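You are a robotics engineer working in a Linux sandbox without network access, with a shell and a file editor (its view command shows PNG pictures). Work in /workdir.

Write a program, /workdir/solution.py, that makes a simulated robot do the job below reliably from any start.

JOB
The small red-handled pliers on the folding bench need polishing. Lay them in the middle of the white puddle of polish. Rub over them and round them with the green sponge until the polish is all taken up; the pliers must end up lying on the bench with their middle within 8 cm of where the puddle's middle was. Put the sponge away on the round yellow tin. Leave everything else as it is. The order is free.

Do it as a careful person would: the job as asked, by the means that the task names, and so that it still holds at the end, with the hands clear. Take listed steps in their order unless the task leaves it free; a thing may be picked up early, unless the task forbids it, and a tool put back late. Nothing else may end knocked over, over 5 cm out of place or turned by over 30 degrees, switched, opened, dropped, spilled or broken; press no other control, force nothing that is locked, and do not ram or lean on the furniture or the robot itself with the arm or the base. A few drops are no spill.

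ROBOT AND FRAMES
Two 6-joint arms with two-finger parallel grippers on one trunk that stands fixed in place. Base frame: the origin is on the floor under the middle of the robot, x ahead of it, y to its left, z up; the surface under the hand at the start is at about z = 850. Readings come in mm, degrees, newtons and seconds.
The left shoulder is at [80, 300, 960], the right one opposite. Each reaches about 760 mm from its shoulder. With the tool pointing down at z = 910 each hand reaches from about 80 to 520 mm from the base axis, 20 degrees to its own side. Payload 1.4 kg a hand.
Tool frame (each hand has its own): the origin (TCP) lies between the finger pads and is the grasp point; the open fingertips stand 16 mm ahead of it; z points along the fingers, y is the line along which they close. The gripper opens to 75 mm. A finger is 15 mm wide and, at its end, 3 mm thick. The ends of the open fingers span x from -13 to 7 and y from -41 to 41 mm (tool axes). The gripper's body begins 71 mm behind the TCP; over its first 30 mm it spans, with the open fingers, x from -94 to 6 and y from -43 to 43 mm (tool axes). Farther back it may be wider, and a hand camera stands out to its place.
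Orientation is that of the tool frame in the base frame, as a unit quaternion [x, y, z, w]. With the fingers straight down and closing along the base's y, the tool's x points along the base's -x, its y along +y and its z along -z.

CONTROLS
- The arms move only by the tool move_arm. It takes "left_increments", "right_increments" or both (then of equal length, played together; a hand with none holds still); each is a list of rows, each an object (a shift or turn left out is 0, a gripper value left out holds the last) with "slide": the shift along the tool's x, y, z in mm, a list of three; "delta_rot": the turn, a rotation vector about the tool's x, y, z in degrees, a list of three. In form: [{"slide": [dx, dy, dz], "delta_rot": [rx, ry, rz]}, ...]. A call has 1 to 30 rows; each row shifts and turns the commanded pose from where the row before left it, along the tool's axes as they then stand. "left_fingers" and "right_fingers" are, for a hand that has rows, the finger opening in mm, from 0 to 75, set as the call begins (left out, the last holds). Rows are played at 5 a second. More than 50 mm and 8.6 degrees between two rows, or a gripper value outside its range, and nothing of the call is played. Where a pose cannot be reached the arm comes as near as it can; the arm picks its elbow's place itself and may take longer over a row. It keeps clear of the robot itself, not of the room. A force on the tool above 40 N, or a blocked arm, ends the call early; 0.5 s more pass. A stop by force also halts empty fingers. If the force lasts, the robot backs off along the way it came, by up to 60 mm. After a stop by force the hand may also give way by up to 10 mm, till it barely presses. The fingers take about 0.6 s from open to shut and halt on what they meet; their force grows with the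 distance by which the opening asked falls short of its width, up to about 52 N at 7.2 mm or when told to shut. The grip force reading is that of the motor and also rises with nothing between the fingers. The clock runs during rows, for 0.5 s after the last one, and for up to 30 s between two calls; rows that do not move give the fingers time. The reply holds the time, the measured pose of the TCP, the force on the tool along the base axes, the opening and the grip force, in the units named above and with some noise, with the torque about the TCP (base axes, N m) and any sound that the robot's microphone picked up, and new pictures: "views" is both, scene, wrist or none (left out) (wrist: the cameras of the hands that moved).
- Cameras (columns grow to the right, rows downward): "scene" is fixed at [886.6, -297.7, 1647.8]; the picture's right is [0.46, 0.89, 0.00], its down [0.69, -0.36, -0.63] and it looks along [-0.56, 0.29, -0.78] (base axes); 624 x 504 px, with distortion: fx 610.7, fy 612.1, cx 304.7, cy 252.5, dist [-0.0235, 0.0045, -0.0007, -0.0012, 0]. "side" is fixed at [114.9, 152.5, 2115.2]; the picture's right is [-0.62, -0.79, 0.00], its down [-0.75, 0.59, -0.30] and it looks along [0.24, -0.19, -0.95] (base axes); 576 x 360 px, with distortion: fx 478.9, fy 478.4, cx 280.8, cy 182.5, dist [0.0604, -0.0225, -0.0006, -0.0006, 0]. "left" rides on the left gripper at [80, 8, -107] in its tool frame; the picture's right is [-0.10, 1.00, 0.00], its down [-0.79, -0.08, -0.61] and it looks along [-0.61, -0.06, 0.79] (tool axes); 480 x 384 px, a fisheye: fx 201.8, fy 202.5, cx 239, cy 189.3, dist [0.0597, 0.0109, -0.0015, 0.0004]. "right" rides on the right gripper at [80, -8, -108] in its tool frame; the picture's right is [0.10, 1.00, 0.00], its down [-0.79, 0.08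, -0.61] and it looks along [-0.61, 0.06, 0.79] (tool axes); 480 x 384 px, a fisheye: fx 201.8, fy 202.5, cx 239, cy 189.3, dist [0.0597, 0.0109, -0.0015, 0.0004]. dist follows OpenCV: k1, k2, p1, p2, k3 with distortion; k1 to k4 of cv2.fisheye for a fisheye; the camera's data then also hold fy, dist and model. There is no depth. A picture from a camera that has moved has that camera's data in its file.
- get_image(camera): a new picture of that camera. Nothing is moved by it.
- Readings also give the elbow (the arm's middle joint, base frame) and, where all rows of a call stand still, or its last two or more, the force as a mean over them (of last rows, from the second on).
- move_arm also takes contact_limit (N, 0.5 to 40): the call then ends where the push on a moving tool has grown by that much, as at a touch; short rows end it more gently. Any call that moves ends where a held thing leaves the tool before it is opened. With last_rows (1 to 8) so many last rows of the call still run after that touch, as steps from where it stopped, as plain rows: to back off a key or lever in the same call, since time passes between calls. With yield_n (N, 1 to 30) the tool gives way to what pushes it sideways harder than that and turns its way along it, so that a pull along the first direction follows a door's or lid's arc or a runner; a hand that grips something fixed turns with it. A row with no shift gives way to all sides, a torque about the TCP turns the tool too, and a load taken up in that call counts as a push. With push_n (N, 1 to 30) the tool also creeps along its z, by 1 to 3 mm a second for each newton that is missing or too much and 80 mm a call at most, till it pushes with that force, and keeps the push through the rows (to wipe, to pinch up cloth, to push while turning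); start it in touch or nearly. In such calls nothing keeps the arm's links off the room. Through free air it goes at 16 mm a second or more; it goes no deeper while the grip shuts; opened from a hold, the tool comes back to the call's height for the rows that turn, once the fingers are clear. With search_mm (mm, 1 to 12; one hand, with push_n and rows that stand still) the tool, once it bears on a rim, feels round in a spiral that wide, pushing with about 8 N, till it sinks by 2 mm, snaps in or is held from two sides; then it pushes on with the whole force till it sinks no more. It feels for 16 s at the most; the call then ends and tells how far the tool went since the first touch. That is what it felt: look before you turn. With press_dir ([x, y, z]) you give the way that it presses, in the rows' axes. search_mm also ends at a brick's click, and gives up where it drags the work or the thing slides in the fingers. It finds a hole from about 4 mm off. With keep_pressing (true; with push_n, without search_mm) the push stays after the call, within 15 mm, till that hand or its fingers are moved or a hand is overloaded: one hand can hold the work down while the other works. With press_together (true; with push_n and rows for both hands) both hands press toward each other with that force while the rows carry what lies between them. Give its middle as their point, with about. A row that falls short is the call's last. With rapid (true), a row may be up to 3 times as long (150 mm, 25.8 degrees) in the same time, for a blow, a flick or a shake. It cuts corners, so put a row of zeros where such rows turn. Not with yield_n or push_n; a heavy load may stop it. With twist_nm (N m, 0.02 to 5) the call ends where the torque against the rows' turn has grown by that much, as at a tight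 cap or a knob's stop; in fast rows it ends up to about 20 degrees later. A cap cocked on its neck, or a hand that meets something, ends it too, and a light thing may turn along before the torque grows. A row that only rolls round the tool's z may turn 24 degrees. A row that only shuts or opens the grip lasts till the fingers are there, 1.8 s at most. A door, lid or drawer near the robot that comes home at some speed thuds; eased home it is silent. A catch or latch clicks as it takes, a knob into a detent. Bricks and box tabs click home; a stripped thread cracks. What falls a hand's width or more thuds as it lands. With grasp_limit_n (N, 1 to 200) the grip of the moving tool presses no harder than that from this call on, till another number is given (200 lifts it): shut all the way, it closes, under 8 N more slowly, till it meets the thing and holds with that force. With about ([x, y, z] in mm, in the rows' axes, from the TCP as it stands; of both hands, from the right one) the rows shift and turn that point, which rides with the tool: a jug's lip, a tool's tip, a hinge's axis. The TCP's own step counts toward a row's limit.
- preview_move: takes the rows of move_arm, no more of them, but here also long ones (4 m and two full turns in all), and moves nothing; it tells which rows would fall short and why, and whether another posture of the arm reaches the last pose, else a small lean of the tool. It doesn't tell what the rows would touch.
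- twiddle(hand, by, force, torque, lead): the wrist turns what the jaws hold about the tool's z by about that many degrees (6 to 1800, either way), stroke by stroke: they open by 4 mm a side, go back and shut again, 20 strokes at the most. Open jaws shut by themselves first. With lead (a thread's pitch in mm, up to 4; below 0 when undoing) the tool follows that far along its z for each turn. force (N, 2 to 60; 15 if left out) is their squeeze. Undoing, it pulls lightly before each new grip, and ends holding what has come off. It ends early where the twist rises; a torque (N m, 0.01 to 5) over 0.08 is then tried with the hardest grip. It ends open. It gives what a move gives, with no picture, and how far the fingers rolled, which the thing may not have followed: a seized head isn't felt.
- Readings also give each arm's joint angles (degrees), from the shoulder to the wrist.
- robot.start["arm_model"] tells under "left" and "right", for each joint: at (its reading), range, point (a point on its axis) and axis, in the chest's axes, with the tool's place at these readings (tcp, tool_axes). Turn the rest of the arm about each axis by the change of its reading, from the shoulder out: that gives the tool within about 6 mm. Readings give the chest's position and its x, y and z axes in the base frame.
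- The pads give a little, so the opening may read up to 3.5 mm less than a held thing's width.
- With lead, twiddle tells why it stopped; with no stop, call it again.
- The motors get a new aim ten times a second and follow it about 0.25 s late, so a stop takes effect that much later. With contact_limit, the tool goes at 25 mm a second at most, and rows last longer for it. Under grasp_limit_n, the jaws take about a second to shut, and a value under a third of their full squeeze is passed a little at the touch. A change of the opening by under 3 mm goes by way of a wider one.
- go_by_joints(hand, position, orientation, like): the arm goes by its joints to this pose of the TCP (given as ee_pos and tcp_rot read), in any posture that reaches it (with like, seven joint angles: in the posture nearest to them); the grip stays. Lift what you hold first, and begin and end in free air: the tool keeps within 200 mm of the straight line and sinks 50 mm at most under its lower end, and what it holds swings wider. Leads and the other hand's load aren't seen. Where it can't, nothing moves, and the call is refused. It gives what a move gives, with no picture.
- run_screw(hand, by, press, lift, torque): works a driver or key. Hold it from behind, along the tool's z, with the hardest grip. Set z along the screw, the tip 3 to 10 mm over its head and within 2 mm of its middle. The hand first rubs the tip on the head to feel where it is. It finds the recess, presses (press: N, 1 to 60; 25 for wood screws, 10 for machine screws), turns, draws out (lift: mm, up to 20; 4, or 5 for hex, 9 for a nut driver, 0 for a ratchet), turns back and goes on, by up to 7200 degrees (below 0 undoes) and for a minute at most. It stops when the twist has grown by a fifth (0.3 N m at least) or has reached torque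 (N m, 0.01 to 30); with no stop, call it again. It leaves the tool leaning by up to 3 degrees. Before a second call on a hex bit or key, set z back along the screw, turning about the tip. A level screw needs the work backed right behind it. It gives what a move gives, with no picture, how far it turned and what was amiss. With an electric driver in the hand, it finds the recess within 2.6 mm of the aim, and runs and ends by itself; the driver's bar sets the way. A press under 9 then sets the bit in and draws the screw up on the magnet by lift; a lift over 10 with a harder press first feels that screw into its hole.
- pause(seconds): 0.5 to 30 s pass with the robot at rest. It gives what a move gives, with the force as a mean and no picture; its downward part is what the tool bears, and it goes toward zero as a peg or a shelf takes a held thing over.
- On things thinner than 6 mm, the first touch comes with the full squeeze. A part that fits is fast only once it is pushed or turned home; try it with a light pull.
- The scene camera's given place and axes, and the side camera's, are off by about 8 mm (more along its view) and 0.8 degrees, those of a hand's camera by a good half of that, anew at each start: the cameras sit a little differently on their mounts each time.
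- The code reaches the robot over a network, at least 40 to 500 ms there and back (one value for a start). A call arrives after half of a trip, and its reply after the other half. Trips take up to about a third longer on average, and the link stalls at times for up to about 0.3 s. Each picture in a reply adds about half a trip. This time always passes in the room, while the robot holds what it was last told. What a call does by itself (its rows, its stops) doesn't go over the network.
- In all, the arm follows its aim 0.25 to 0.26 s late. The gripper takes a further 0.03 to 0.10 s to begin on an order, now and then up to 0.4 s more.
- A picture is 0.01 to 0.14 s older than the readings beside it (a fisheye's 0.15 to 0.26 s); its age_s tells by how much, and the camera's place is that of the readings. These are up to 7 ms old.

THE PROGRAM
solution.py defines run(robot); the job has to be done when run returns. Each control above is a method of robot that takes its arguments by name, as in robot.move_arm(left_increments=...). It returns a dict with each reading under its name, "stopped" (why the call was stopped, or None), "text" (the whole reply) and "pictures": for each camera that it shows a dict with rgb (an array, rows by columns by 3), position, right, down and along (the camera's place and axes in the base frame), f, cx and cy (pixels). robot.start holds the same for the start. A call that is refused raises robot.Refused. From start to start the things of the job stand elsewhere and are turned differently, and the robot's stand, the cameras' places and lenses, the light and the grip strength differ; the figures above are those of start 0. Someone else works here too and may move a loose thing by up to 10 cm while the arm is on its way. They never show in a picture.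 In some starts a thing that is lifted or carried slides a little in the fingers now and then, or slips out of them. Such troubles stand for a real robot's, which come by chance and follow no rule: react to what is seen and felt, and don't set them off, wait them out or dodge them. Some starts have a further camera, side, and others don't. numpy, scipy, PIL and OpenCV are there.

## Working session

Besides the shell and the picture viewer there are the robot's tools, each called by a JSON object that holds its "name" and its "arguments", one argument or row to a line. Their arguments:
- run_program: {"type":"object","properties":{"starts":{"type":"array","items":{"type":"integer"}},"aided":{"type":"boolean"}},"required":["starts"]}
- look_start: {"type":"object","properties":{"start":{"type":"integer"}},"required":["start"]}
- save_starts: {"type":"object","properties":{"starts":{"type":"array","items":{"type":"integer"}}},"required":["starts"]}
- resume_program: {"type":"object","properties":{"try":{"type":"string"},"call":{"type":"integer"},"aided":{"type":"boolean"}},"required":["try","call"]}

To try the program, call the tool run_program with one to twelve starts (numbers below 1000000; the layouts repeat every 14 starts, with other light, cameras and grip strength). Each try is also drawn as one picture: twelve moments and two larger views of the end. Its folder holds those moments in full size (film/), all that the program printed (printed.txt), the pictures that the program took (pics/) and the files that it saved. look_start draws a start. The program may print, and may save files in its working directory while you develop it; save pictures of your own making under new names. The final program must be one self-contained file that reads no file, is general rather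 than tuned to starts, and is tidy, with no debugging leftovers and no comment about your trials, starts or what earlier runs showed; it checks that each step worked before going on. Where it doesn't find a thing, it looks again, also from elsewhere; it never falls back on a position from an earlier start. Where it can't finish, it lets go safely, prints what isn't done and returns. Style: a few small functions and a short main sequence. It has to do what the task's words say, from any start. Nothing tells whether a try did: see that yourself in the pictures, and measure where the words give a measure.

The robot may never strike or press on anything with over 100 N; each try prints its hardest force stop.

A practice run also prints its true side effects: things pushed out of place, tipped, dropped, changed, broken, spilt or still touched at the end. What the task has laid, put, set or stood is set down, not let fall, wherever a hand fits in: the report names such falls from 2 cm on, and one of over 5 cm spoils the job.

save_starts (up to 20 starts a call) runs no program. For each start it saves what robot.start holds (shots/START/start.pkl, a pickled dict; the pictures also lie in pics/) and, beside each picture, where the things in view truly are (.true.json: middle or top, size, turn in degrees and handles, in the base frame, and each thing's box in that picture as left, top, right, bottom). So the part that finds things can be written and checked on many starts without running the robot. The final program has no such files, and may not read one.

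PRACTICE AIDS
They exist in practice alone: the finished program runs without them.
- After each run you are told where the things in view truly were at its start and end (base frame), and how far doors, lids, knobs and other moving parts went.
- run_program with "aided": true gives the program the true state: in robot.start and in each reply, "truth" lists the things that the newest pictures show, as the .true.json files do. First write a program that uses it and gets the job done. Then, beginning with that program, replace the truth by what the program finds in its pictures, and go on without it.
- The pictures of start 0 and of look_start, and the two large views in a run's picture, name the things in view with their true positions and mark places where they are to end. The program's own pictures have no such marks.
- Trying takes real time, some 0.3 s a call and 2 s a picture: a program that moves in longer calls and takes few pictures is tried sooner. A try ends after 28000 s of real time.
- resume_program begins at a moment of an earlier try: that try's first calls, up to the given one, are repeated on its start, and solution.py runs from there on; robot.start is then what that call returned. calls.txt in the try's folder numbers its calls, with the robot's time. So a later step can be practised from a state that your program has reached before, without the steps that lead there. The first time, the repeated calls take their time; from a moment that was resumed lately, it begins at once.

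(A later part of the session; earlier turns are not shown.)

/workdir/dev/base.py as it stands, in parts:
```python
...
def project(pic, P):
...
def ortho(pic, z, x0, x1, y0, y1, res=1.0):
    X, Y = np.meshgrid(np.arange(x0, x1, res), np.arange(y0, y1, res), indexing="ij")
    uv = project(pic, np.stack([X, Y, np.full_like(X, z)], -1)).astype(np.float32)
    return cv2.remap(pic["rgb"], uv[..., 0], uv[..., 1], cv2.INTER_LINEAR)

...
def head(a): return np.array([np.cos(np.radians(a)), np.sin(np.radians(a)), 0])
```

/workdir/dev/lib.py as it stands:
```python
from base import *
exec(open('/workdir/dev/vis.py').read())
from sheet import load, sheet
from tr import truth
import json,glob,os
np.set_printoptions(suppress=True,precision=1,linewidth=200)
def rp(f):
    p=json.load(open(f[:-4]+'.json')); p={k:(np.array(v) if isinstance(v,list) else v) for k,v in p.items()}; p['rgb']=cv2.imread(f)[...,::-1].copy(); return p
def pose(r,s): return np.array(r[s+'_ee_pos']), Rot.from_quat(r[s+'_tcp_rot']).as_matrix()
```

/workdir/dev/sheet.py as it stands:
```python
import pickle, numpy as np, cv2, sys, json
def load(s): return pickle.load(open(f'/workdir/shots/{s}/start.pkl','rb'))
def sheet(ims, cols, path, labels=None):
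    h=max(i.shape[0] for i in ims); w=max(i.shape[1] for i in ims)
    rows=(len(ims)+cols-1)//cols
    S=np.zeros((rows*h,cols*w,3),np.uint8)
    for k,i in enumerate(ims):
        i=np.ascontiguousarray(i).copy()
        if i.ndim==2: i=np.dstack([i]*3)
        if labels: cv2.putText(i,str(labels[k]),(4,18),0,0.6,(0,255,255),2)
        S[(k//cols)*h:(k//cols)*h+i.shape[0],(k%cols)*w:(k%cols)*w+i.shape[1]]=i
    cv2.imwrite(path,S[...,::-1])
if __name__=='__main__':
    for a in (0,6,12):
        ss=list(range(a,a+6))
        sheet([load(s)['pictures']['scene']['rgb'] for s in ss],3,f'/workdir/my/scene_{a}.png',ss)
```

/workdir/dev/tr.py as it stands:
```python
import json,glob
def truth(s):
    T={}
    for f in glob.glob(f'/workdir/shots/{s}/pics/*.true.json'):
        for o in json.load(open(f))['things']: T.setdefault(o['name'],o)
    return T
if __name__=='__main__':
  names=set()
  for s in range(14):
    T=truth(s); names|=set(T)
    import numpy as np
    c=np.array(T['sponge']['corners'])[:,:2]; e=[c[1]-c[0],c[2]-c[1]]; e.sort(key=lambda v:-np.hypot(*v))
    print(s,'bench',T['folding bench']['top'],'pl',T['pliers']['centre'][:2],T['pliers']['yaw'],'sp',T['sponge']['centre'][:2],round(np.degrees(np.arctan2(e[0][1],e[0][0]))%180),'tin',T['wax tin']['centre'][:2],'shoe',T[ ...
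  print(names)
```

View /workdir/my/a.png

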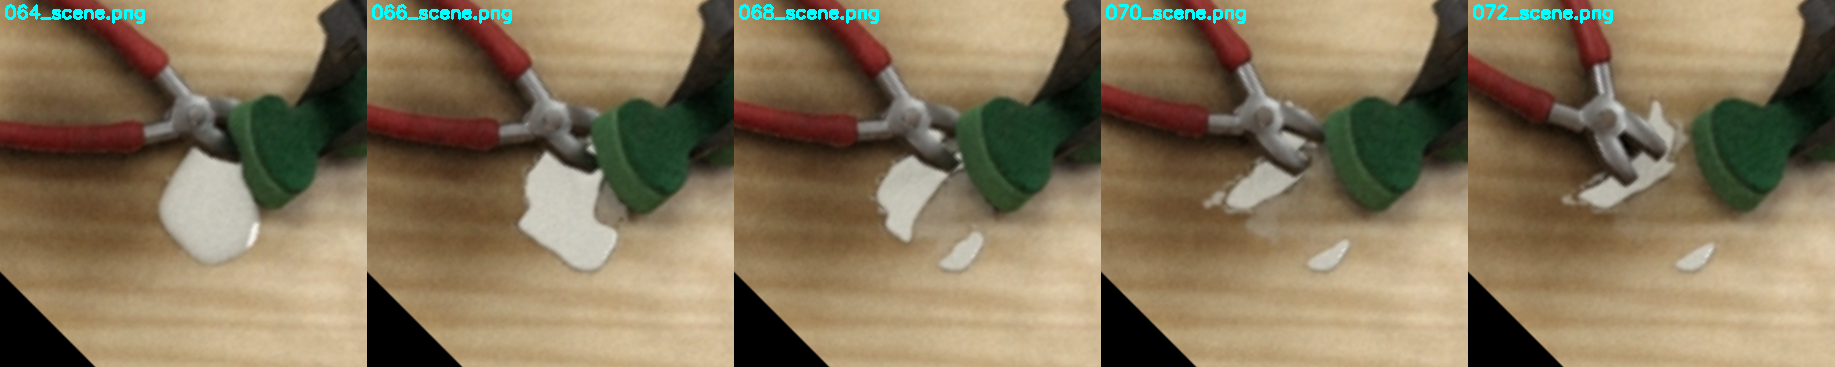

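{"name": "save_starts", "arguments": {
  "starts": [20,21,22,23,24,25,26,27,28,29,30,31,32,33,34,35,36,37,38,39]
}}

```text
shots/20: start.pkl, pics/000_scene.true.json, pics/000_right.true.json, pics/000_left.true.json, pics/000_side.true.json
shots/21: start.pkl, pics/000_scene.true.json, pics/000_right.true.json, pics/000_left.true.json, pics/000_side.true.json
shots/22: start.pkl, pics/000_scene.true.json, pics/000_right.true.json, pics/000_left.true.json, pics/000_side.true.json
shots/23: start.pkl, pics/000_scene.true.json, pics/000_right.true.json, pics/000_left.true.json, pics/000_side.true.json
shots/24: start.pkl, pics/000_scene.true.json, pics/000_right.true.json, pics/000_left.true.json, pics/000_side.true.json
shots/25: start.pkl, pics/000_scene.true.json, pics/000_right.true.json, pics/000_left.true.json, pics/000_side.true.json
shots/26: start.pkl, pics/000_scene.true.json, pics/000_right.true.json, pics/000_left.true.json, pics/000_side.true.json
shots/27: start.pkl, pics/000_scene.true.json, pics/000_right.true.json, pics/000_left.true.json, pics/000_side.true.json
shots/28: start.pkl, pics/000_scene.true.json, pics/000_right.true.json, pics/000_left.true.json, pics/000_side.true.json
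shots/29: start.pkl, pics/000_scene.true.json, pics/000_right.true.json, pics/000_left.true.json, pics/000_side.true.json
shots/30: start.pkl, pics/000_scene.true.json, pics/000_right.true.json, pics/000_left.true.json, pics/000_side.true.json
shots/31: start.pkl, pics/000_scene.true.json, pics/000_right.true.json, pics/000_left.true.json, pics/000_side.true.json
shots/32: start.pkl, pics/000_scene.true.json, pics/000_right.true.json, pics/000_left.true.json, pics/000_side.true.json
shots/33: start.pkl, pics/000_scene.true.json, pics/000_right.true.json, pics/000_left.true.json, pics/000_side.true.json
shots/34: start.pkl, pics/000_scene.true.json, pics/000_right.true.json, pics/000_left.true.json, pics/000_side.true.json
shots/35: start.pkl, pics/000_scene.true.json, pics/000_right.true.json, pics/000_left.true.json, pics/000_side.true.json
shots/36: start.pkl, pics/000_scene.true.json, pics/000_right.true.json, pics/000_left.true.json, pics/000_side.true.json
shots/37: start.pkl, pics/000_scene.true.json, pics/000_right.true.json, pics/000_left.true.json, pics/000_side.true.json
shots/38: start.pkl, pics/000_scene.true.json, pics/000_right.true.json, pics/000_left.true.json, pics/000_side.true.json
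shots/39: start.pkl, pics/000_scene.true.json, pics/000_right.true.json, pics/000_left.true.json, pics/000_side.true.json
```

{"name": "save_starts", "arguments": {
  "starts": [40,41,42,43,44,45,46,47,48,49,50,51,52,53,54,55,56,57,58,59]
}}

```text
shots/40: start.pkl, pics/000_scene.true.json, pics/000_right.true.json, pics/000_left.true.json, pics/000_side.true.json
shots/41: start.pkl, pics/000_scene.true.json, pics/000_right.true.json, pics/000_left.true.json, pics/000_side.true.json
shots/42: start.pkl, pics/000_scene.true.json, pics/000_right.true.json, pics/000_left.true.json, pics/000_side.true.json
shots/43: start.pkl, pics/000_scene.true.json, pics/000_right.true.json, pics/000_left.true.json, pics/000_side.true.json
shots/44: start.pkl, pics/000_scene.true.json, pics/000_right.true.json, pics/000_left.true.json, pics/000_side.true.json
shots/45: start.pkl, pics/000_scene.true.json, pics/000_right.true.json, pics/000_left.true.json, pics/000_side.true.json
shots/46: start.pkl, pics/000_scene.true.json, pics/000_right.true.json, pics/000_left.true.json, pics/000_side.true.json
shots/47: start.pkl, pics/000_scene.true.json, pics/000_right.true.json, pics/000_left.true.json, pics/000_side.true.json
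shots/48: start.pkl, pics/000_scene.true.json, pics/000_right.true.json, pics/000_left.true.json, pics/000_side.true.json
shots/49: start.pkl, pics/000_scene.true.json, pics/000_right.true.json, pics/000_left.true.json, pics/000_side.true.json
shots/50: start.pkl, pics/000_scene.true.json, pics/000_right.true.json, pics/000_left.true.json, pics/000_side.true.json
shots/51: start.pkl, pics/000_scene.true.json, pics/000_right.true.json, pics/000_left.true.json, pics/000_side.true.json
shots/52: start.pkl, pics/000_scene.true.json, pics/000_right.true.json, pics/000_left.true.json, pics/000_side.true.json
shots/53: start.pkl, pics/000_scene.true.json, pics/000_right.true.json, pics/000_left.true.json, pics/000_side.true.json
shots/54: start.pkl, pics/000_scene.true.json, pics/000_right.true.json, pics/000_left.true.json, pics/000_side.true.json
shots/55: start.pkl, pics/000_scene.true.json, pics/000_right.true.json, pics/000_left.true.json, pics/000_side.true.json
shots/56: start.pkl, pics/000_scene.true.json, pics/000_right.true.json, pics/000_left.true.json, pics/000_side.true.json
shots/57: start.pkl, pics/000_scene.true.json, pics/000_right.true.json, pics/000_left.true.json, pics/000_side.true.json
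shots/58: start.pkl, pics/000_scene.true.json, pics/000_right.true.json, pics/000_left.true.json, pics/000_side.true.json
shots/59: start.pkl, pics/000_scene.true.json, pics/000_right.true.json, pics/000_left.true.json, pics/000_side.true.json
```

```bash
cd /workdir/dev; python3 -c "
from lib import *
print('noside',[s for s in range(60) if 'side' not in load(s)['pictures']])
print(set((c,p['model'],p['rgb'].shape) for s in range(60) for c,p in load(s)['pictures'].items()))
ims=[ortho(load(s)['pictures']['scene'],850,330,780,-350,400,3.2) for s in range(20,60)]
sheet(ims,8,'../my/a.png',list(range(20,60)))
L=pickle.load(open('../runs/002_start3/log.pkl','rb'))
p=L[0]['pictures']['right']
A,B=np.meshgrid(np.arange(-100,100,0.25),np.arange(-40,40,0.25))
c=np.array([426,-171.5,859]); P=c+A[...,None]*head(-19.5)+B[...,None]*head(70.5)
uv=project(p,P).astype(np.float32); im=cv2.remap(p['rgb'],uv[...,0],uv[...,1],cv2.INTER_CUBIC)
im[::40]//=2; im[:,::40]//=2
S=cv2.imread('../my/a.png'); S=np.vstack([S,np.zeros((320,S.shape[1],3),np.uint8)]); S[-320:,:800]=im[...,::-1]; cv2.imwrite('../my/a.png',S)
"
```

```text
noside []
{('left', 'fisheye', (384, 480, 3)), ('scene', 'radial', (504, 624, 3)), ('right', 'fisheye', (384, 480, 3)), ('side', 'radial', (360, 576, 3))}
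```

View /workdir/my/a.png

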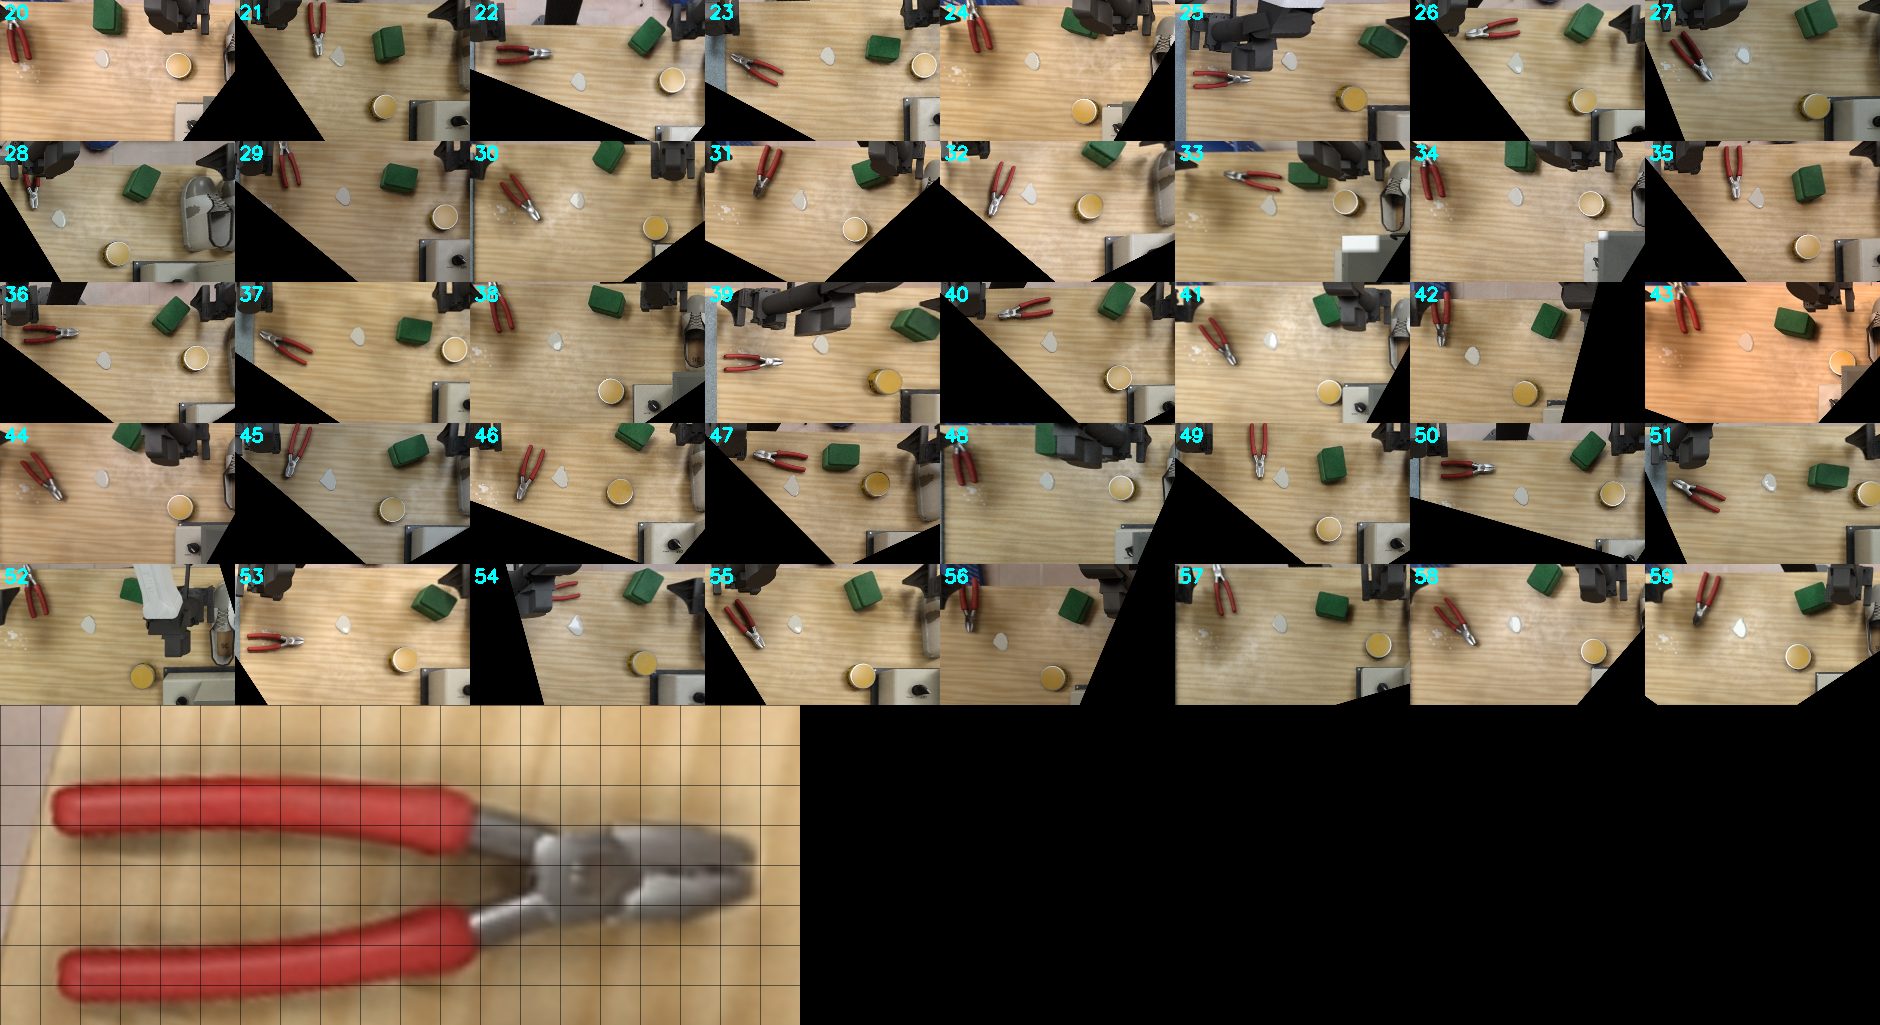

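```bash
cd /workdir/dev; mkdir -p src; cat > src/a_head.py <<'E'
"""Lay the pliers in the polish, rub it up with the sponge, put the sponge on the tin.

The fixed cameras find the things roughly; each hand aims by its own camera. One hand
steadies the pliers by their handles while the other rubs. Units: mm, degrees, newtons.
"""
from itertools import product

import cv2
import numpy as np
from scipy import ndimage as ndi
from scipy.optimize import least_squares, minimize
from scipy.spatial.transform import Rotation as Rot

BENCH = 850.0
SPONGE_SIZE = (96.0, 66.0, 32.0)
TIN_RADIUS, TIN_HEIGHT = 40.0, 18.0
PLIERS_HEIGHT = 16.0
FINGERTIPS = np.array([[7.0, -39.0, 14.5], [7.0, 39.0, 14.5]])  # open, in the tool frame
WOOD = np.array([210.0, 170.0, 120.0])  # pictures are balanced to give the bench this colour
CELL = 2.0  # side of a cell of the plan view
GRID = np.stack(np.meshgrid(np.arange(260, 820, CELL), np.arange(-500, 500, CELL), indexing="ij"), -1)
UP = np.array([0.0, 0.0, 1.0])


class Failed(Exception):
    """A step did not work."""


# ---------------------------------------------------------------- geometry

def at(point, z):
    return np.array([point[0], point[1], z])


def heading(yaw):
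    return np.array([np.cos(np.radians(yaw)), np.sin(np.radians(yaw)), 0.0])


def bearing(vector):
    return np.degrees(np.arctan2(vector[1], vector[0]))


def wrap(angle, period=360.0):
    return (angle + period / 2) % period - period / 2


def apart(a, b):
    return np.linalg.norm(np.asarray(a)[..., :2] - np.asarray(b)[..., :2], axis=-1)


def attitude(yaw, pitch):
    """Tool axes with the fingers closing level, leaning forward by pitch toward yaw."""
    c, s, ahead = np.cos(np.radians(pitch)), np.sin(np.radians(pitch)), heading(yaw)
    return np.column_stack([-c * ahead - s * UP, heading(yaw + 90), s * ahead - c * UP])


E
cat > src/b_see.py <<'E'
# ---------------------------------------------------------------- seeing

def project(pic, points):
    """Pixels at which points of the base frame show in a picture."""
    d, k = points - pic["position"], pic["dist"]
    x, y, z = d @ pic["right"], d @ pic["down"], d @ pic["along"]
    if pic["model"] == "fisheye":
        r = np.hypot(x, y) + 1e-9
        t = np.arctan2(r, z)
        s = t * np.polyval([*k[3::-1], 1], t * t) / r
        u, v = x * s, y * s
    else:
        x, y = x / np.maximum(z, 1), y / np.maximum(z, 1)
        r2 = np.minimum(x * x + y * y, 1.5)
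        s = np.polyval([k[4], k[1], k[0], 1], r2)
        u = x * s + 2 * k[2] * x * y + k[3] * (r2 + 2 * x * x)
        v = y * s + 2 * k[3] * x * y + k[2] * (r2 + 2 * y * y)
    return np.stack([pic["f"] * u + pic["cx"], pic["fy"] * v + pic["cy"]], -1)


def rays(pic, pixels):
    """Directions in the base frame along which pixels look."""
    lens = np.array([[pic["f"], 0, pic["cx"]], [0, pic["fy"], pic["cy"]], [0, 0, 1]])
    undo = cv2.fisheye.undistortPoints if pic["model"] == "fisheye" else cv2.undistortPoints
    n = undo(np.array(pixels, float).reshape(-1, 1, 2), lens, np.array(pic["dist"], float))[:, 0]
    d = n[:, :1] * pic["right"] + n[:, 1:] * pic["down"] + pic["along"]
    return d / np.linalg.norm(d, axis=1, keepdims=True)


def sample(plane, points):
    """Values of a plan-view array at points of the bench."""
    cells = (np.asarray(points)[..., :2] - GRID[0, 0]) / CELL
    return ndi.map_coordinates(plane, np.moveaxis(np.atleast_2d(cells), -1, 0), output=float, order=1)


def blobs(mask, least):
    """The connected parts of a mask that have at least so many cells."""
    labels, _ = ndi.label(mask)
    return [labels == i for i, n in enumerate(np.bincount(labels.ravel())) if i and n >= least]


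def grown(mask, by):
    return ndi.distance_transform_edt(~mask) * CELL <= by if mask.any() else mask


def is_green(rgb):
    r, g, b = np.moveaxis(rgb, -1, 0)
    return (g > 1.06 * r + 3) & (g > 1.15 * b + 3)


class PlanView:
    """A picture redrawn from above at a height over the bench, and sorted by colour."""

    def __init__(self, pic, height=0.0):
        points = np.dstack([GRID, np.full(GRID.shape[:2], BENCH + height)])
        uv = project(pic, points).astype(np.float32)
        self.seen = ((uv > 1) & (uv < np.array(pic["rgb"].shape[1::-1]) - 2)).all(-1)
        if pic["model"] == "fisheye":
            self.seen &= apart(uv, [pic["cx"], pic["cy"]]) < 1.18 * pic["f"]
            self.seen &= apart(GRID, pic["position"]) < 2.5 * (pic["position"][2] - BENCH)
        rgb = cv2.remap(pic["rgb"], uv, None, cv2.INTER_LINEAR, borderMode=cv2.BORDER_REPLICATE)
        rgb = cv2.GaussianBlur(rgb.astype(np.float32), (0, 0), 0.6) + 1
        warm = self.seen & (rgb[..., 0] > 1.15 * rgb[..., 2]) & (rgb[..., 1] > np.maximum(1.1 * rgb[..., 2], 60))
        self.gain = WOOD / np.median(rgb[warm], axis=0) if warm.sum() > 200 else np.ones(3)
        rgb = rgb * self.gain
        r, g, b = np.moveaxis(rgb, -1, 0)
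        self.light = np.log(g / WOOD[1])
        self.pale = np.log(b / r * WOOD[0] / WOOD[2])  # 0 on wood, above on white, below on yellow
        self.red = self.seen & (r > 1.8 * g) & (r > 50) & (g < 1.7 * b)
        self.green = self.seen & is_green(rgb)
        self.wood = self.seen & (abs(self.pale + 0.15) < 0.45) & (self.light > -1) & (abs(r / g - 1.3) < 0.25)

    def above_bench(self, plane):
        """A plane of the view less what the bare bench round each cell has."""
        coarse = np.where(self.wood, plane, np.nan)[::4, ::4]
        if np.isnan(coarse).all():
            return plane
        nearest = ndi.distance_transform_edt(np.isnan(coarse), return_distances=False, return_indices=True)
        return plane - cv2.resize(ndi.median_filter(coarse[tuple(nearest)], 15), plane.shape[::-1])


def find_puddle(pic):
    """Middle of the solid, sharp-edged white patch that has bare bench all round."""
    view = PlanView(pic)
    pale, light = view.above_bench(view.pale), view.above_bench(view.light)
    best, middle = 0.1, None
    for level in (0.12, 0.18, 0.26, 0.36):
        white = ndi.binary_opening(view.seen & (pale > level) & (light > -0.35), iterations=3)
        for blob in blobs(white, 900 / CELL ** 2):
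            if blob.sum() > 6000 / CELL ** 2 or ndi.distance_transform_edt(blob).max() * CELL < 15:
                continue
            ring = grown(blob, 10) & ~grown(blob, 4)
            score = np.percentile(pale[blob], 30) - np.percentile(pale[ring], 70) - 0.5 * light[blob].std()
            if score > best and view.wood[ring].mean() > 0.75 and np.percentile(light[ring], 20) > -0.3:
                best, middle = score, at(GRID[blob].mean(0), BENCH)
    return middle


def find_tin(pic):
    """Middle of the lid: an even yellow disc of the tin's size inside a metal rim."""
    view = PlanView(pic, TIN_HEIGHT)
    cells = np.moveaxis(np.indices(GRID.shape[:2])[::-1], 0, -1).astype(np.float32)

    def ring(plane, radius):
        shifts = [np.float32(radius / CELL * heading(a)[:2]) for a in range(0, 360, 15)]
        return np.array([cv2.remap(np.float32(plane), cells + s, None, cv2.INTER_LINEAR) for s in shifts])

    rim, lid = TIN_RADIUS - 1.5, TIN_RADIUS - 9
    pale, light = ring(view.pale, lid), ring(view.light, lid)
    step = ring(view.pale, rim) - pale + 0.5 * abs(ring(view.light, rim) - light)
    step *= ring(view.seen & ~view.red & ~view.green, lid) * (pale < 0.2) * (light > -0.7)
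    score = np.percentile(step, 30, axis=0) * (view.pale < 0.2) * (view.light > -0.7)
    score -= np.median(abs(pale - view.pale), axis=0)
    peak = GRID[np.unravel_index(score.argmax(), score.shape)]
    if score.max() < 0.14:
        return None
    return at(GRID[(score > 0.8 * score.max()) & (apart(GRID, peak) < 12)].mean(0), BENCH + TIN_HEIGHT)


def pliers_shape(spread):
    """Points on the handles, just off them, and on the head; x runs from the middle to the jaws."""
    x = np.linspace(-82, 14, 13)
    y = np.interp(x, [-86, -50, -20, 0, 15], [20.5, 21, 19, 16.5, 14.5])
    on = x + 1j * y
    off = np.r_[on + 12j, on[:-3] - 12j, on[[0, 0]] - 10, on[[-1, -1]] + 10]
    on, off = (45 + (p - 45) * np.exp(-0.5j * np.radians(spread)) for p in (on, off))
    head = np.arange(38, 80, 8) + 5j
    return [np.r_[p, p.conj()] for p in (on, off, head)]


def find_pliers(pic):
    """Middle of the pliers, the way their jaws point, and how far the handles are spread."""
    view = PlanView(pic, PLIERS_HEIGHT / 2 + 1)
    metal = view.seen & ~view.red & ((view.pale > 0.25) | (view.light < -0.6))
    red, metal = (ndi.gaussian_filter(np.float32(m), 1.5) for m in (view.red, metal))

    def misfit(x):
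        parts = [x[0] + 1j * x[1] + p * np.exp(1j * np.radians(x[2])) for p in pliers_shape(abs(x[3]))]
        on, off, head = (sample(m, np.c_[p.real, p.imag]).mean() for m, p in zip((red, red, metal), parts))
        return off - on - 0.3 * head

    fits = []
    for blob in blobs(grown(ndi.binary_opening(view.red), 20), 1000):
        cells = GRID[blob & view.red]
        if len(cells) * CELL ** 2 < 1000:
            continue
        for half in (0, 180):
            guesses = [[*(cells.mean(0) + 33 * heading(yaw)[:2]), yaw, spread]
                       for yaw in range(half, half + 180, 10) for spread in (0, 20, 40)]
            x = np.array(min(guesses, key=misfit))
            options = {"initial_simplex": np.vstack([x, x + 6 * np.eye(4)]), "xatol": 0.1, "fatol": 1e-3}
            fits.append(minimize(misfit, x, method="Nelder-Mead", options=options))
    best = min(fits, key=lambda fit: fit.fun, default=None)
    if best is None or best.fun > -0.62:
        return None
    return at(best.x, BENCH + PLIERS_HEIGHT / 2), wrap(best.x[2]), abs(best.x[3])


def sponge_shape():
    """Points round the rounded corners of the sponge, about its middle."""
    half = np.array(SPONGE_SIZE) / 2
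    corner = [at(half - 6, 0) + (6 - inset) * heading(a) + (half[2] - 2 + inset) * UP
              for a in (0, 30, 60, 90) for inset in (0, 2)]
    return np.vstack([np.array(corner) * signs for signs in product((-1, 1), repeat=3)])


def fit_sponge(pic, outline):
    """Fit the sponge's shape to the rays of a green outline: middle, yaw and two tilts."""
    axis = outline.mean(0) / np.linalg.norm(outline.mean(0))
    across = np.cross(axis, pic["down"]) / np.linalg.norm(np.cross(axis, pic["down"]))
    ways = np.array([heading(a)[:2] @ [across, np.cross(axis, across)] for a in range(0, 360, 5)])
    height, shape = BENCH + SPONGE_SIZE[2] / 2, sponge_shape()

    def extent(d):
        return pic["f"] * (d @ ways.T / (d @ axis)[:, None]).max(0)

    def misfit(x):
        points = Rot.from_euler("zxy", x[3:], degrees=True).apply(shape) + x[:3]
        return np.r_[(extent(points - pic["position"]) - seen) / 2, (x[2] - height) / leeway, x[4:] / leeway]

    seen, leeway = extent(outline) + 0.5, 4.5 if pic["model"] == "fisheye" else 0.5
    middle = pic["position"] + axis * (height - pic["position"][2]) / min(axis[2], -0.05)
    return min((least_squares(misfit, [*middle, yaw, 0, 0], loss="soft_l1", max_nfev=25)
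                for yaw in (0, 60, 120)), key=lambda fit: fit.cost)


def find_sponge(pic):
    """Middle of the sponge, the way its length runs, and the tilt with which it shows."""
    rgb = cv2.GaussianBlur(pic["rgb"].astype(np.float32), (0, 0), 0.7) * PlanView(pic).gain
    best, found = 4.0, None
    for blob in sorted(blobs(ndi.binary_opening(is_green(rgb)), 150), key=np.sum)[-3:]:
        outline = max(cv2.findContours(np.uint8(blob), cv2.RETR_EXTERNAL, cv2.CHAIN_APPROX_NONE)[0], key=len)
        fit = fit_sponge(pic, rays(pic, outline))
        error = 2 * np.sqrt(np.mean(fit.fun ** 2)) * np.linalg.norm(fit.x[:3] - pic["position"]) / pic["f"]
        if error < best and (fit.x[:2] > GRID[0, 0]).all() and (fit.x[:2] < GRID[-1, -1]).all():
            best, found = error, (fit.x[:3], fit.x[3], Rot.from_euler("xy", fit.x[4:], degrees=True).as_matrix())
    return found


E
cat > lib2.py <<'E'
import glob,json,os,sys,time,pickle
for f in sorted(glob.glob('/workdir/dev/src/*.py')): exec(compile(open(f).read(),f,'exec'))
from sheet import load, sheet
from tr import truth
from base import ortho
np.set_printoptions(suppress=True,precision=1,linewidth=200)
def rp(f):
    p=json.load(open(f[:-4]+'.json')); p={k:(np.array(v) if isinstance(v,list) else v) for k,v in p.items()}; p['rgb']=cv2.imread(f)[...,::-1].copy(); return p
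def spy(fn,*a):
    loc={}
    def prof(frame,ev,arg):
        if ev=='return' and frame.f_code is fn.__code__: loc.update(frame.f_locals)
    sys.setprofile(prof)
    try: r=fn(*a)
    finally: sys.setprofile(None)
    return r,loc
E
cat > t_see.py <<'E'
from lib2 import *
E={k:[] for k in ('pl','sp','tin','pu')}; PU={}
t0=time.time()
for s in range(int(sys.argv[1]),int(sys.argv[2])):
    T=truth(s); P=load(s)['pictures']
    for c in ('scene','side'):
        if c not in P: continue
        pic=P[c]
        r,l=spy(find_pliers,pic); sc=-l['best'].fun if l['best'] is not None else 0
        if r is None: print(s,c,'no pliers',round(sc,2))
        else:
            e=apart(r[0],T['pliers']['centre']); a=wrap(r[1]-T['pliers']['yaw']); E['pl'].append([e,a,r[2],100*sc])
            if e>35 or abs(a)>8 or r[2]>6: print(s,c,'pliers',E['pl'][-1])
        r,l=spy(find_sponge,pic)
        if r is None: print(s,c,'no sponge')
        else:
            e=apart(r[0],T['sponge']['centre']); E['sp'].append([e,l['best']])
            if e>35: print(s,c,'sponge',e)
        r,l=spy(find_tin,pic); sc=l['score']; far=apart(GRID,T['wax tin']['centre'])>60
        if r is None: print(s,c,'no tin',sc.max())
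        else:
            e=apart(r,T['wax tin']['centre']); E['tin'].append([e,100*sc.max(),100*sc[far].max()])
            if e>35: print(s,c,'tin',e)
        r,l=spy(find_puddle,pic)
        if r is None: print(s,c,'no puddle')
        else: PU.setdefault(s%14,[]).append((s,c,r)); E['pu'].append([100*l['best']])
for k,v in E.items(): print(k,len(v),np.percentile(v,[0,5,50,95,100],axis=0).T.round(1).tolist())
for k,v in sorted(PU.items()):
    m=np.median([r for s,c,r in v],0); print(k,m,[(s,c,r) for s,c,r in v if apart(r,m)>35])
print(time.time()-t0)
E
python3 t_see.py 0 60
```

```text
0 scene no pliers 0.34
0 scene no sponge
0 side no pliers 0.51
2 scene sponge 38.760698003267876
3 scene no sponge
8 scene no sponge
9 scene no sponge
11 side no sponge
12 scene no sponge
14 scene no sponge
15 scene no puddle
20 side no pliers 0
21 scene no sponge
23 side no sponge
24 scene no sponge
25 side no sponge
27 scene sponge 44.13460713156987
27 scene tin 42.41200039821013
28 scene no pliers 0.61
28 scene no sponge
28 side no pliers 0.48
31 scene no sponge
33 scene no sponge
37 side no sponge
39 scene sponge 44.20009988160597
39 scene tin 41.10960958218893
39 side no sponge
41 scene no sponge
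42 side pliers [np.float64(66.66371807142552), np.float64(165.3919321751286), np.float64(8.692672486217287), np.float64(73.12238632507353)]
43 scene no sponge
43 scene no tin 0.1266228
44 scene no sponge
48 scene no sponge
52 scene no sponge
53 side no sponge
56 side pliers [np.float64(63.68080187120241), np.float64(167.69210945103214), np.float64(9.467224031899812), np.float64(80.5510769092934)]
59 scene no sponge
pl 115 [[0.4, 4.2, 13.0, 30.8, 66.7], [-2.7, -1.6, -0.0, 2.4, 167.7], [0.0, 0.0, 0.2, 1.1, 9.5], [67.5, 86.0, 114.5, 119.2, 120.7]]
sp 97 [[0.9, 1.4, 9.8, 23.1, 44.2], [0.6, 1.8, 2.6, 3.4, 3.5]]
tin 119 [[0.0, 2.1, 10.0, 23.1, 42.4], [16.8, 18.9, 35.2, 60.4, 72.8], [0.3, 1.1, 3.6, 7.7, 12.0]]
pu 119 [[10.6, 15.6, 25.6, 30.6, 35.9]]
0 [ 577.  -163.9  850. ] [(0, 'side', array([ 675.5, -493.5,  850. ]))]
1 [523.7  -8.9 850. ] []
2 [518.2 -10.1 850. ] [(2, 'scene', array([557.1, -10.2, 850. ])), (16, 'scene', array([ 810.1, -187. ,  850. ])), (30, 'scene', array([ 809.9, -170.1,  850. ])), (44, 'scene', array([ 809.2, -201.6,  850. ])), (58, 'scene', array([400.6, 432.4, 850. ]))]
3 [516.4 -60.3 850. ] []
4 [512.1 -61.  850. ] []
5 [520.  -60.4 850. ] []
6 [665.3 -82.8 850. ] [(6, 'scene', array([ 806.5, -173.5,  850. ])), (6, 'side', array([ 809.8, -155.2,  850. ])), (20, 'scene', array([ 810.1, -207.9,  850. ])), (20, 'side', array([526. ,   0.4, 850. ])), (34, 'scene', array([ 804.7, -207.4,  850. ])), (34, 'side', array([521. , -10.5, 850. ])), (48, 'scene', array([513.6,  -8.7, 850. ])), (48, 'side', array([522.2,  -5.5, 850. ]))]
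7 [512.4  -8.7 850. ] [(7, 'scene', array([ 805.6, -184.5,  850. ]))]
8 [574.4  -9.7 850. ] []
9 [521.1  40.4 850. ] []
10 [516.6 -57.  850. ] []
11 [524.5  -5.6 850. ] [(11, 'scene', array([ 808.1, -126.3,  850. ]))]
12 [522.3  -9.9 850. ] []
13 [526.1 -58.4 850. ] [(27, 'scene', array([ 809.8, -157.7,  850. ])), (41, 'scene', array([ 809.1, -208.5,  850. ]))]
77.24147987365723
```

```bash
cd /workdir/dev; cat > t_sp.py <<'E'
from lib2 import *
import lib2
L=pickle.load(open('../runs/002_start3/log.pkl','rb'))
near=[L[i]['pictures']['left'] for i in (6,7,8)]+[rp(f) for f in sorted(glob.glob('../runs/004*/pics/*left.png'))[1:4]]
far=[load(s)['pictures'][c] for s,c in [(0,'scene'),(1,'scene'),(3,'scene'),(8,'scene'),(9,'scene'),(1,'side'),(2,'side'),(5,'side'),(4,'side')]]
for size in [(96,66,32),(95,65,31),(94,64,30),(96,66,29),(92,62,28)]:
    lib2.SPONGE_SIZE=size; out=[]
    for pic in near+far:
        rgb = cv2.GaussianBlur(pic["rgb"].astype(np.float32), (0, 0), 0.7) * PlanView(pic).gain
        fs=[]
        for blob in blobs(ndi.binary_opening(is_green(rgb)), 300):
            o = max(cv2.findContours(np.uint8(blob), cv2.RETR_EXTERNAL, cv2.CHAIN_APPROX_NONE)[0], key=len)
            fs.append(fit_sponge(pic, rays(pic,o)))
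        f=min(fs,key=lambda f:f.cost); out.append([20*f.fun[:72].mean(),20*f.fun[:72].std(),f.x[2]-850-size[2]/2])
    print(size); print(np.array(out).T)
E
python3 t_sp.py
```

```text
(96, 66, 32)
[[ 0.2 -0.2 -0.3 -0.3 -0.3 -0.4 12.3 16.5 10.9 16.2 12.3  8.3  7.9  9.3  8.8]
 [ 2.8  4.2  4.3  4.1  5.5  4.9  6.2  5.2  6.6  5.8  6.4  3.2  3.1  3.5  3.3]
 [-2.3  0.6  1.5  2.3  3.2  3.4 -0.2 -0.2 -0.2 -0.2 -0.1 -0.1 -0.  -0.1 -0.1]]
(95, 65, 31)
[[-0.2 -0.4 -0.4 -0.4 -0.4 -0.4 12.3 12.4 10.3 14.3 11.6  5.   5.5  5.8  5.5]
 [ 2.5  4.1  4.4  4.2  5.9  5.4  5.7  4.2  5.1  5.   5.1  2.9  2.9  3.2  3. ]
 [ 1.   3.3  3.8  4.8  5.   5.1 -0.2 -0.2 -0.2 -0.2 -0.1 -0.1 -0.  -0.1 -0.1]]
(94, 64, 30)
[[-0.5 -0.5 -0.4 -0.4 -0.5 -0.5  8.   7.5  8.9 10.1  8.6  1.7  3.1  2.3  2.1]
 [ 2.4  4.2  4.5  4.3  6.4  5.9  5.3  3.6  4.1  4.6  4.3  2.7  2.7  3.   2.7]
 [ 4.5  5.9  6.1  7.3  6.7  6.8 -0.1 -0.1 -0.2 -0.1 -0.1 -0.  -0.  -0.  -0. ]]
(96, 66, 29)
[[-0.1 -0.4 -0.4 -0.4 -0.8 -0.9 12.5 13.1 10.8 14.9 11.4  7.2  7.3  8.   7.4]
 [ 2.8  5.   5.8  5.2  8.7  8.4  5.9  4.7  6.1  5.3  5.8  3.1  3.1  3.4  3.1]
 [ 0.6  2.8  3.9  4.7  5.6  5.6 -0.2 -0.2 -0.2 -0.2 -0.1 -0.1 -0.  -0.1 -0.1]]
(92, 62, 28)
[[-0.7 -0.5 -0.5 -0.5 -0.6 -0.6 -1.3 -2.4  0.2  1.1  1.7 -4.9 -1.8 -4.7 -4.5]
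 [ 2.5  4.2  4.9  4.6  7.6  7.2  4.8  3.4  3.3  3.9  3.5  2.3  2.4  2.6  2.2]
 [11.9 12.1 10.7 12.4 10.1 10.1  0.   0.  -0.  -0.  -0.   0.   0.   0.1  0. ]]
```

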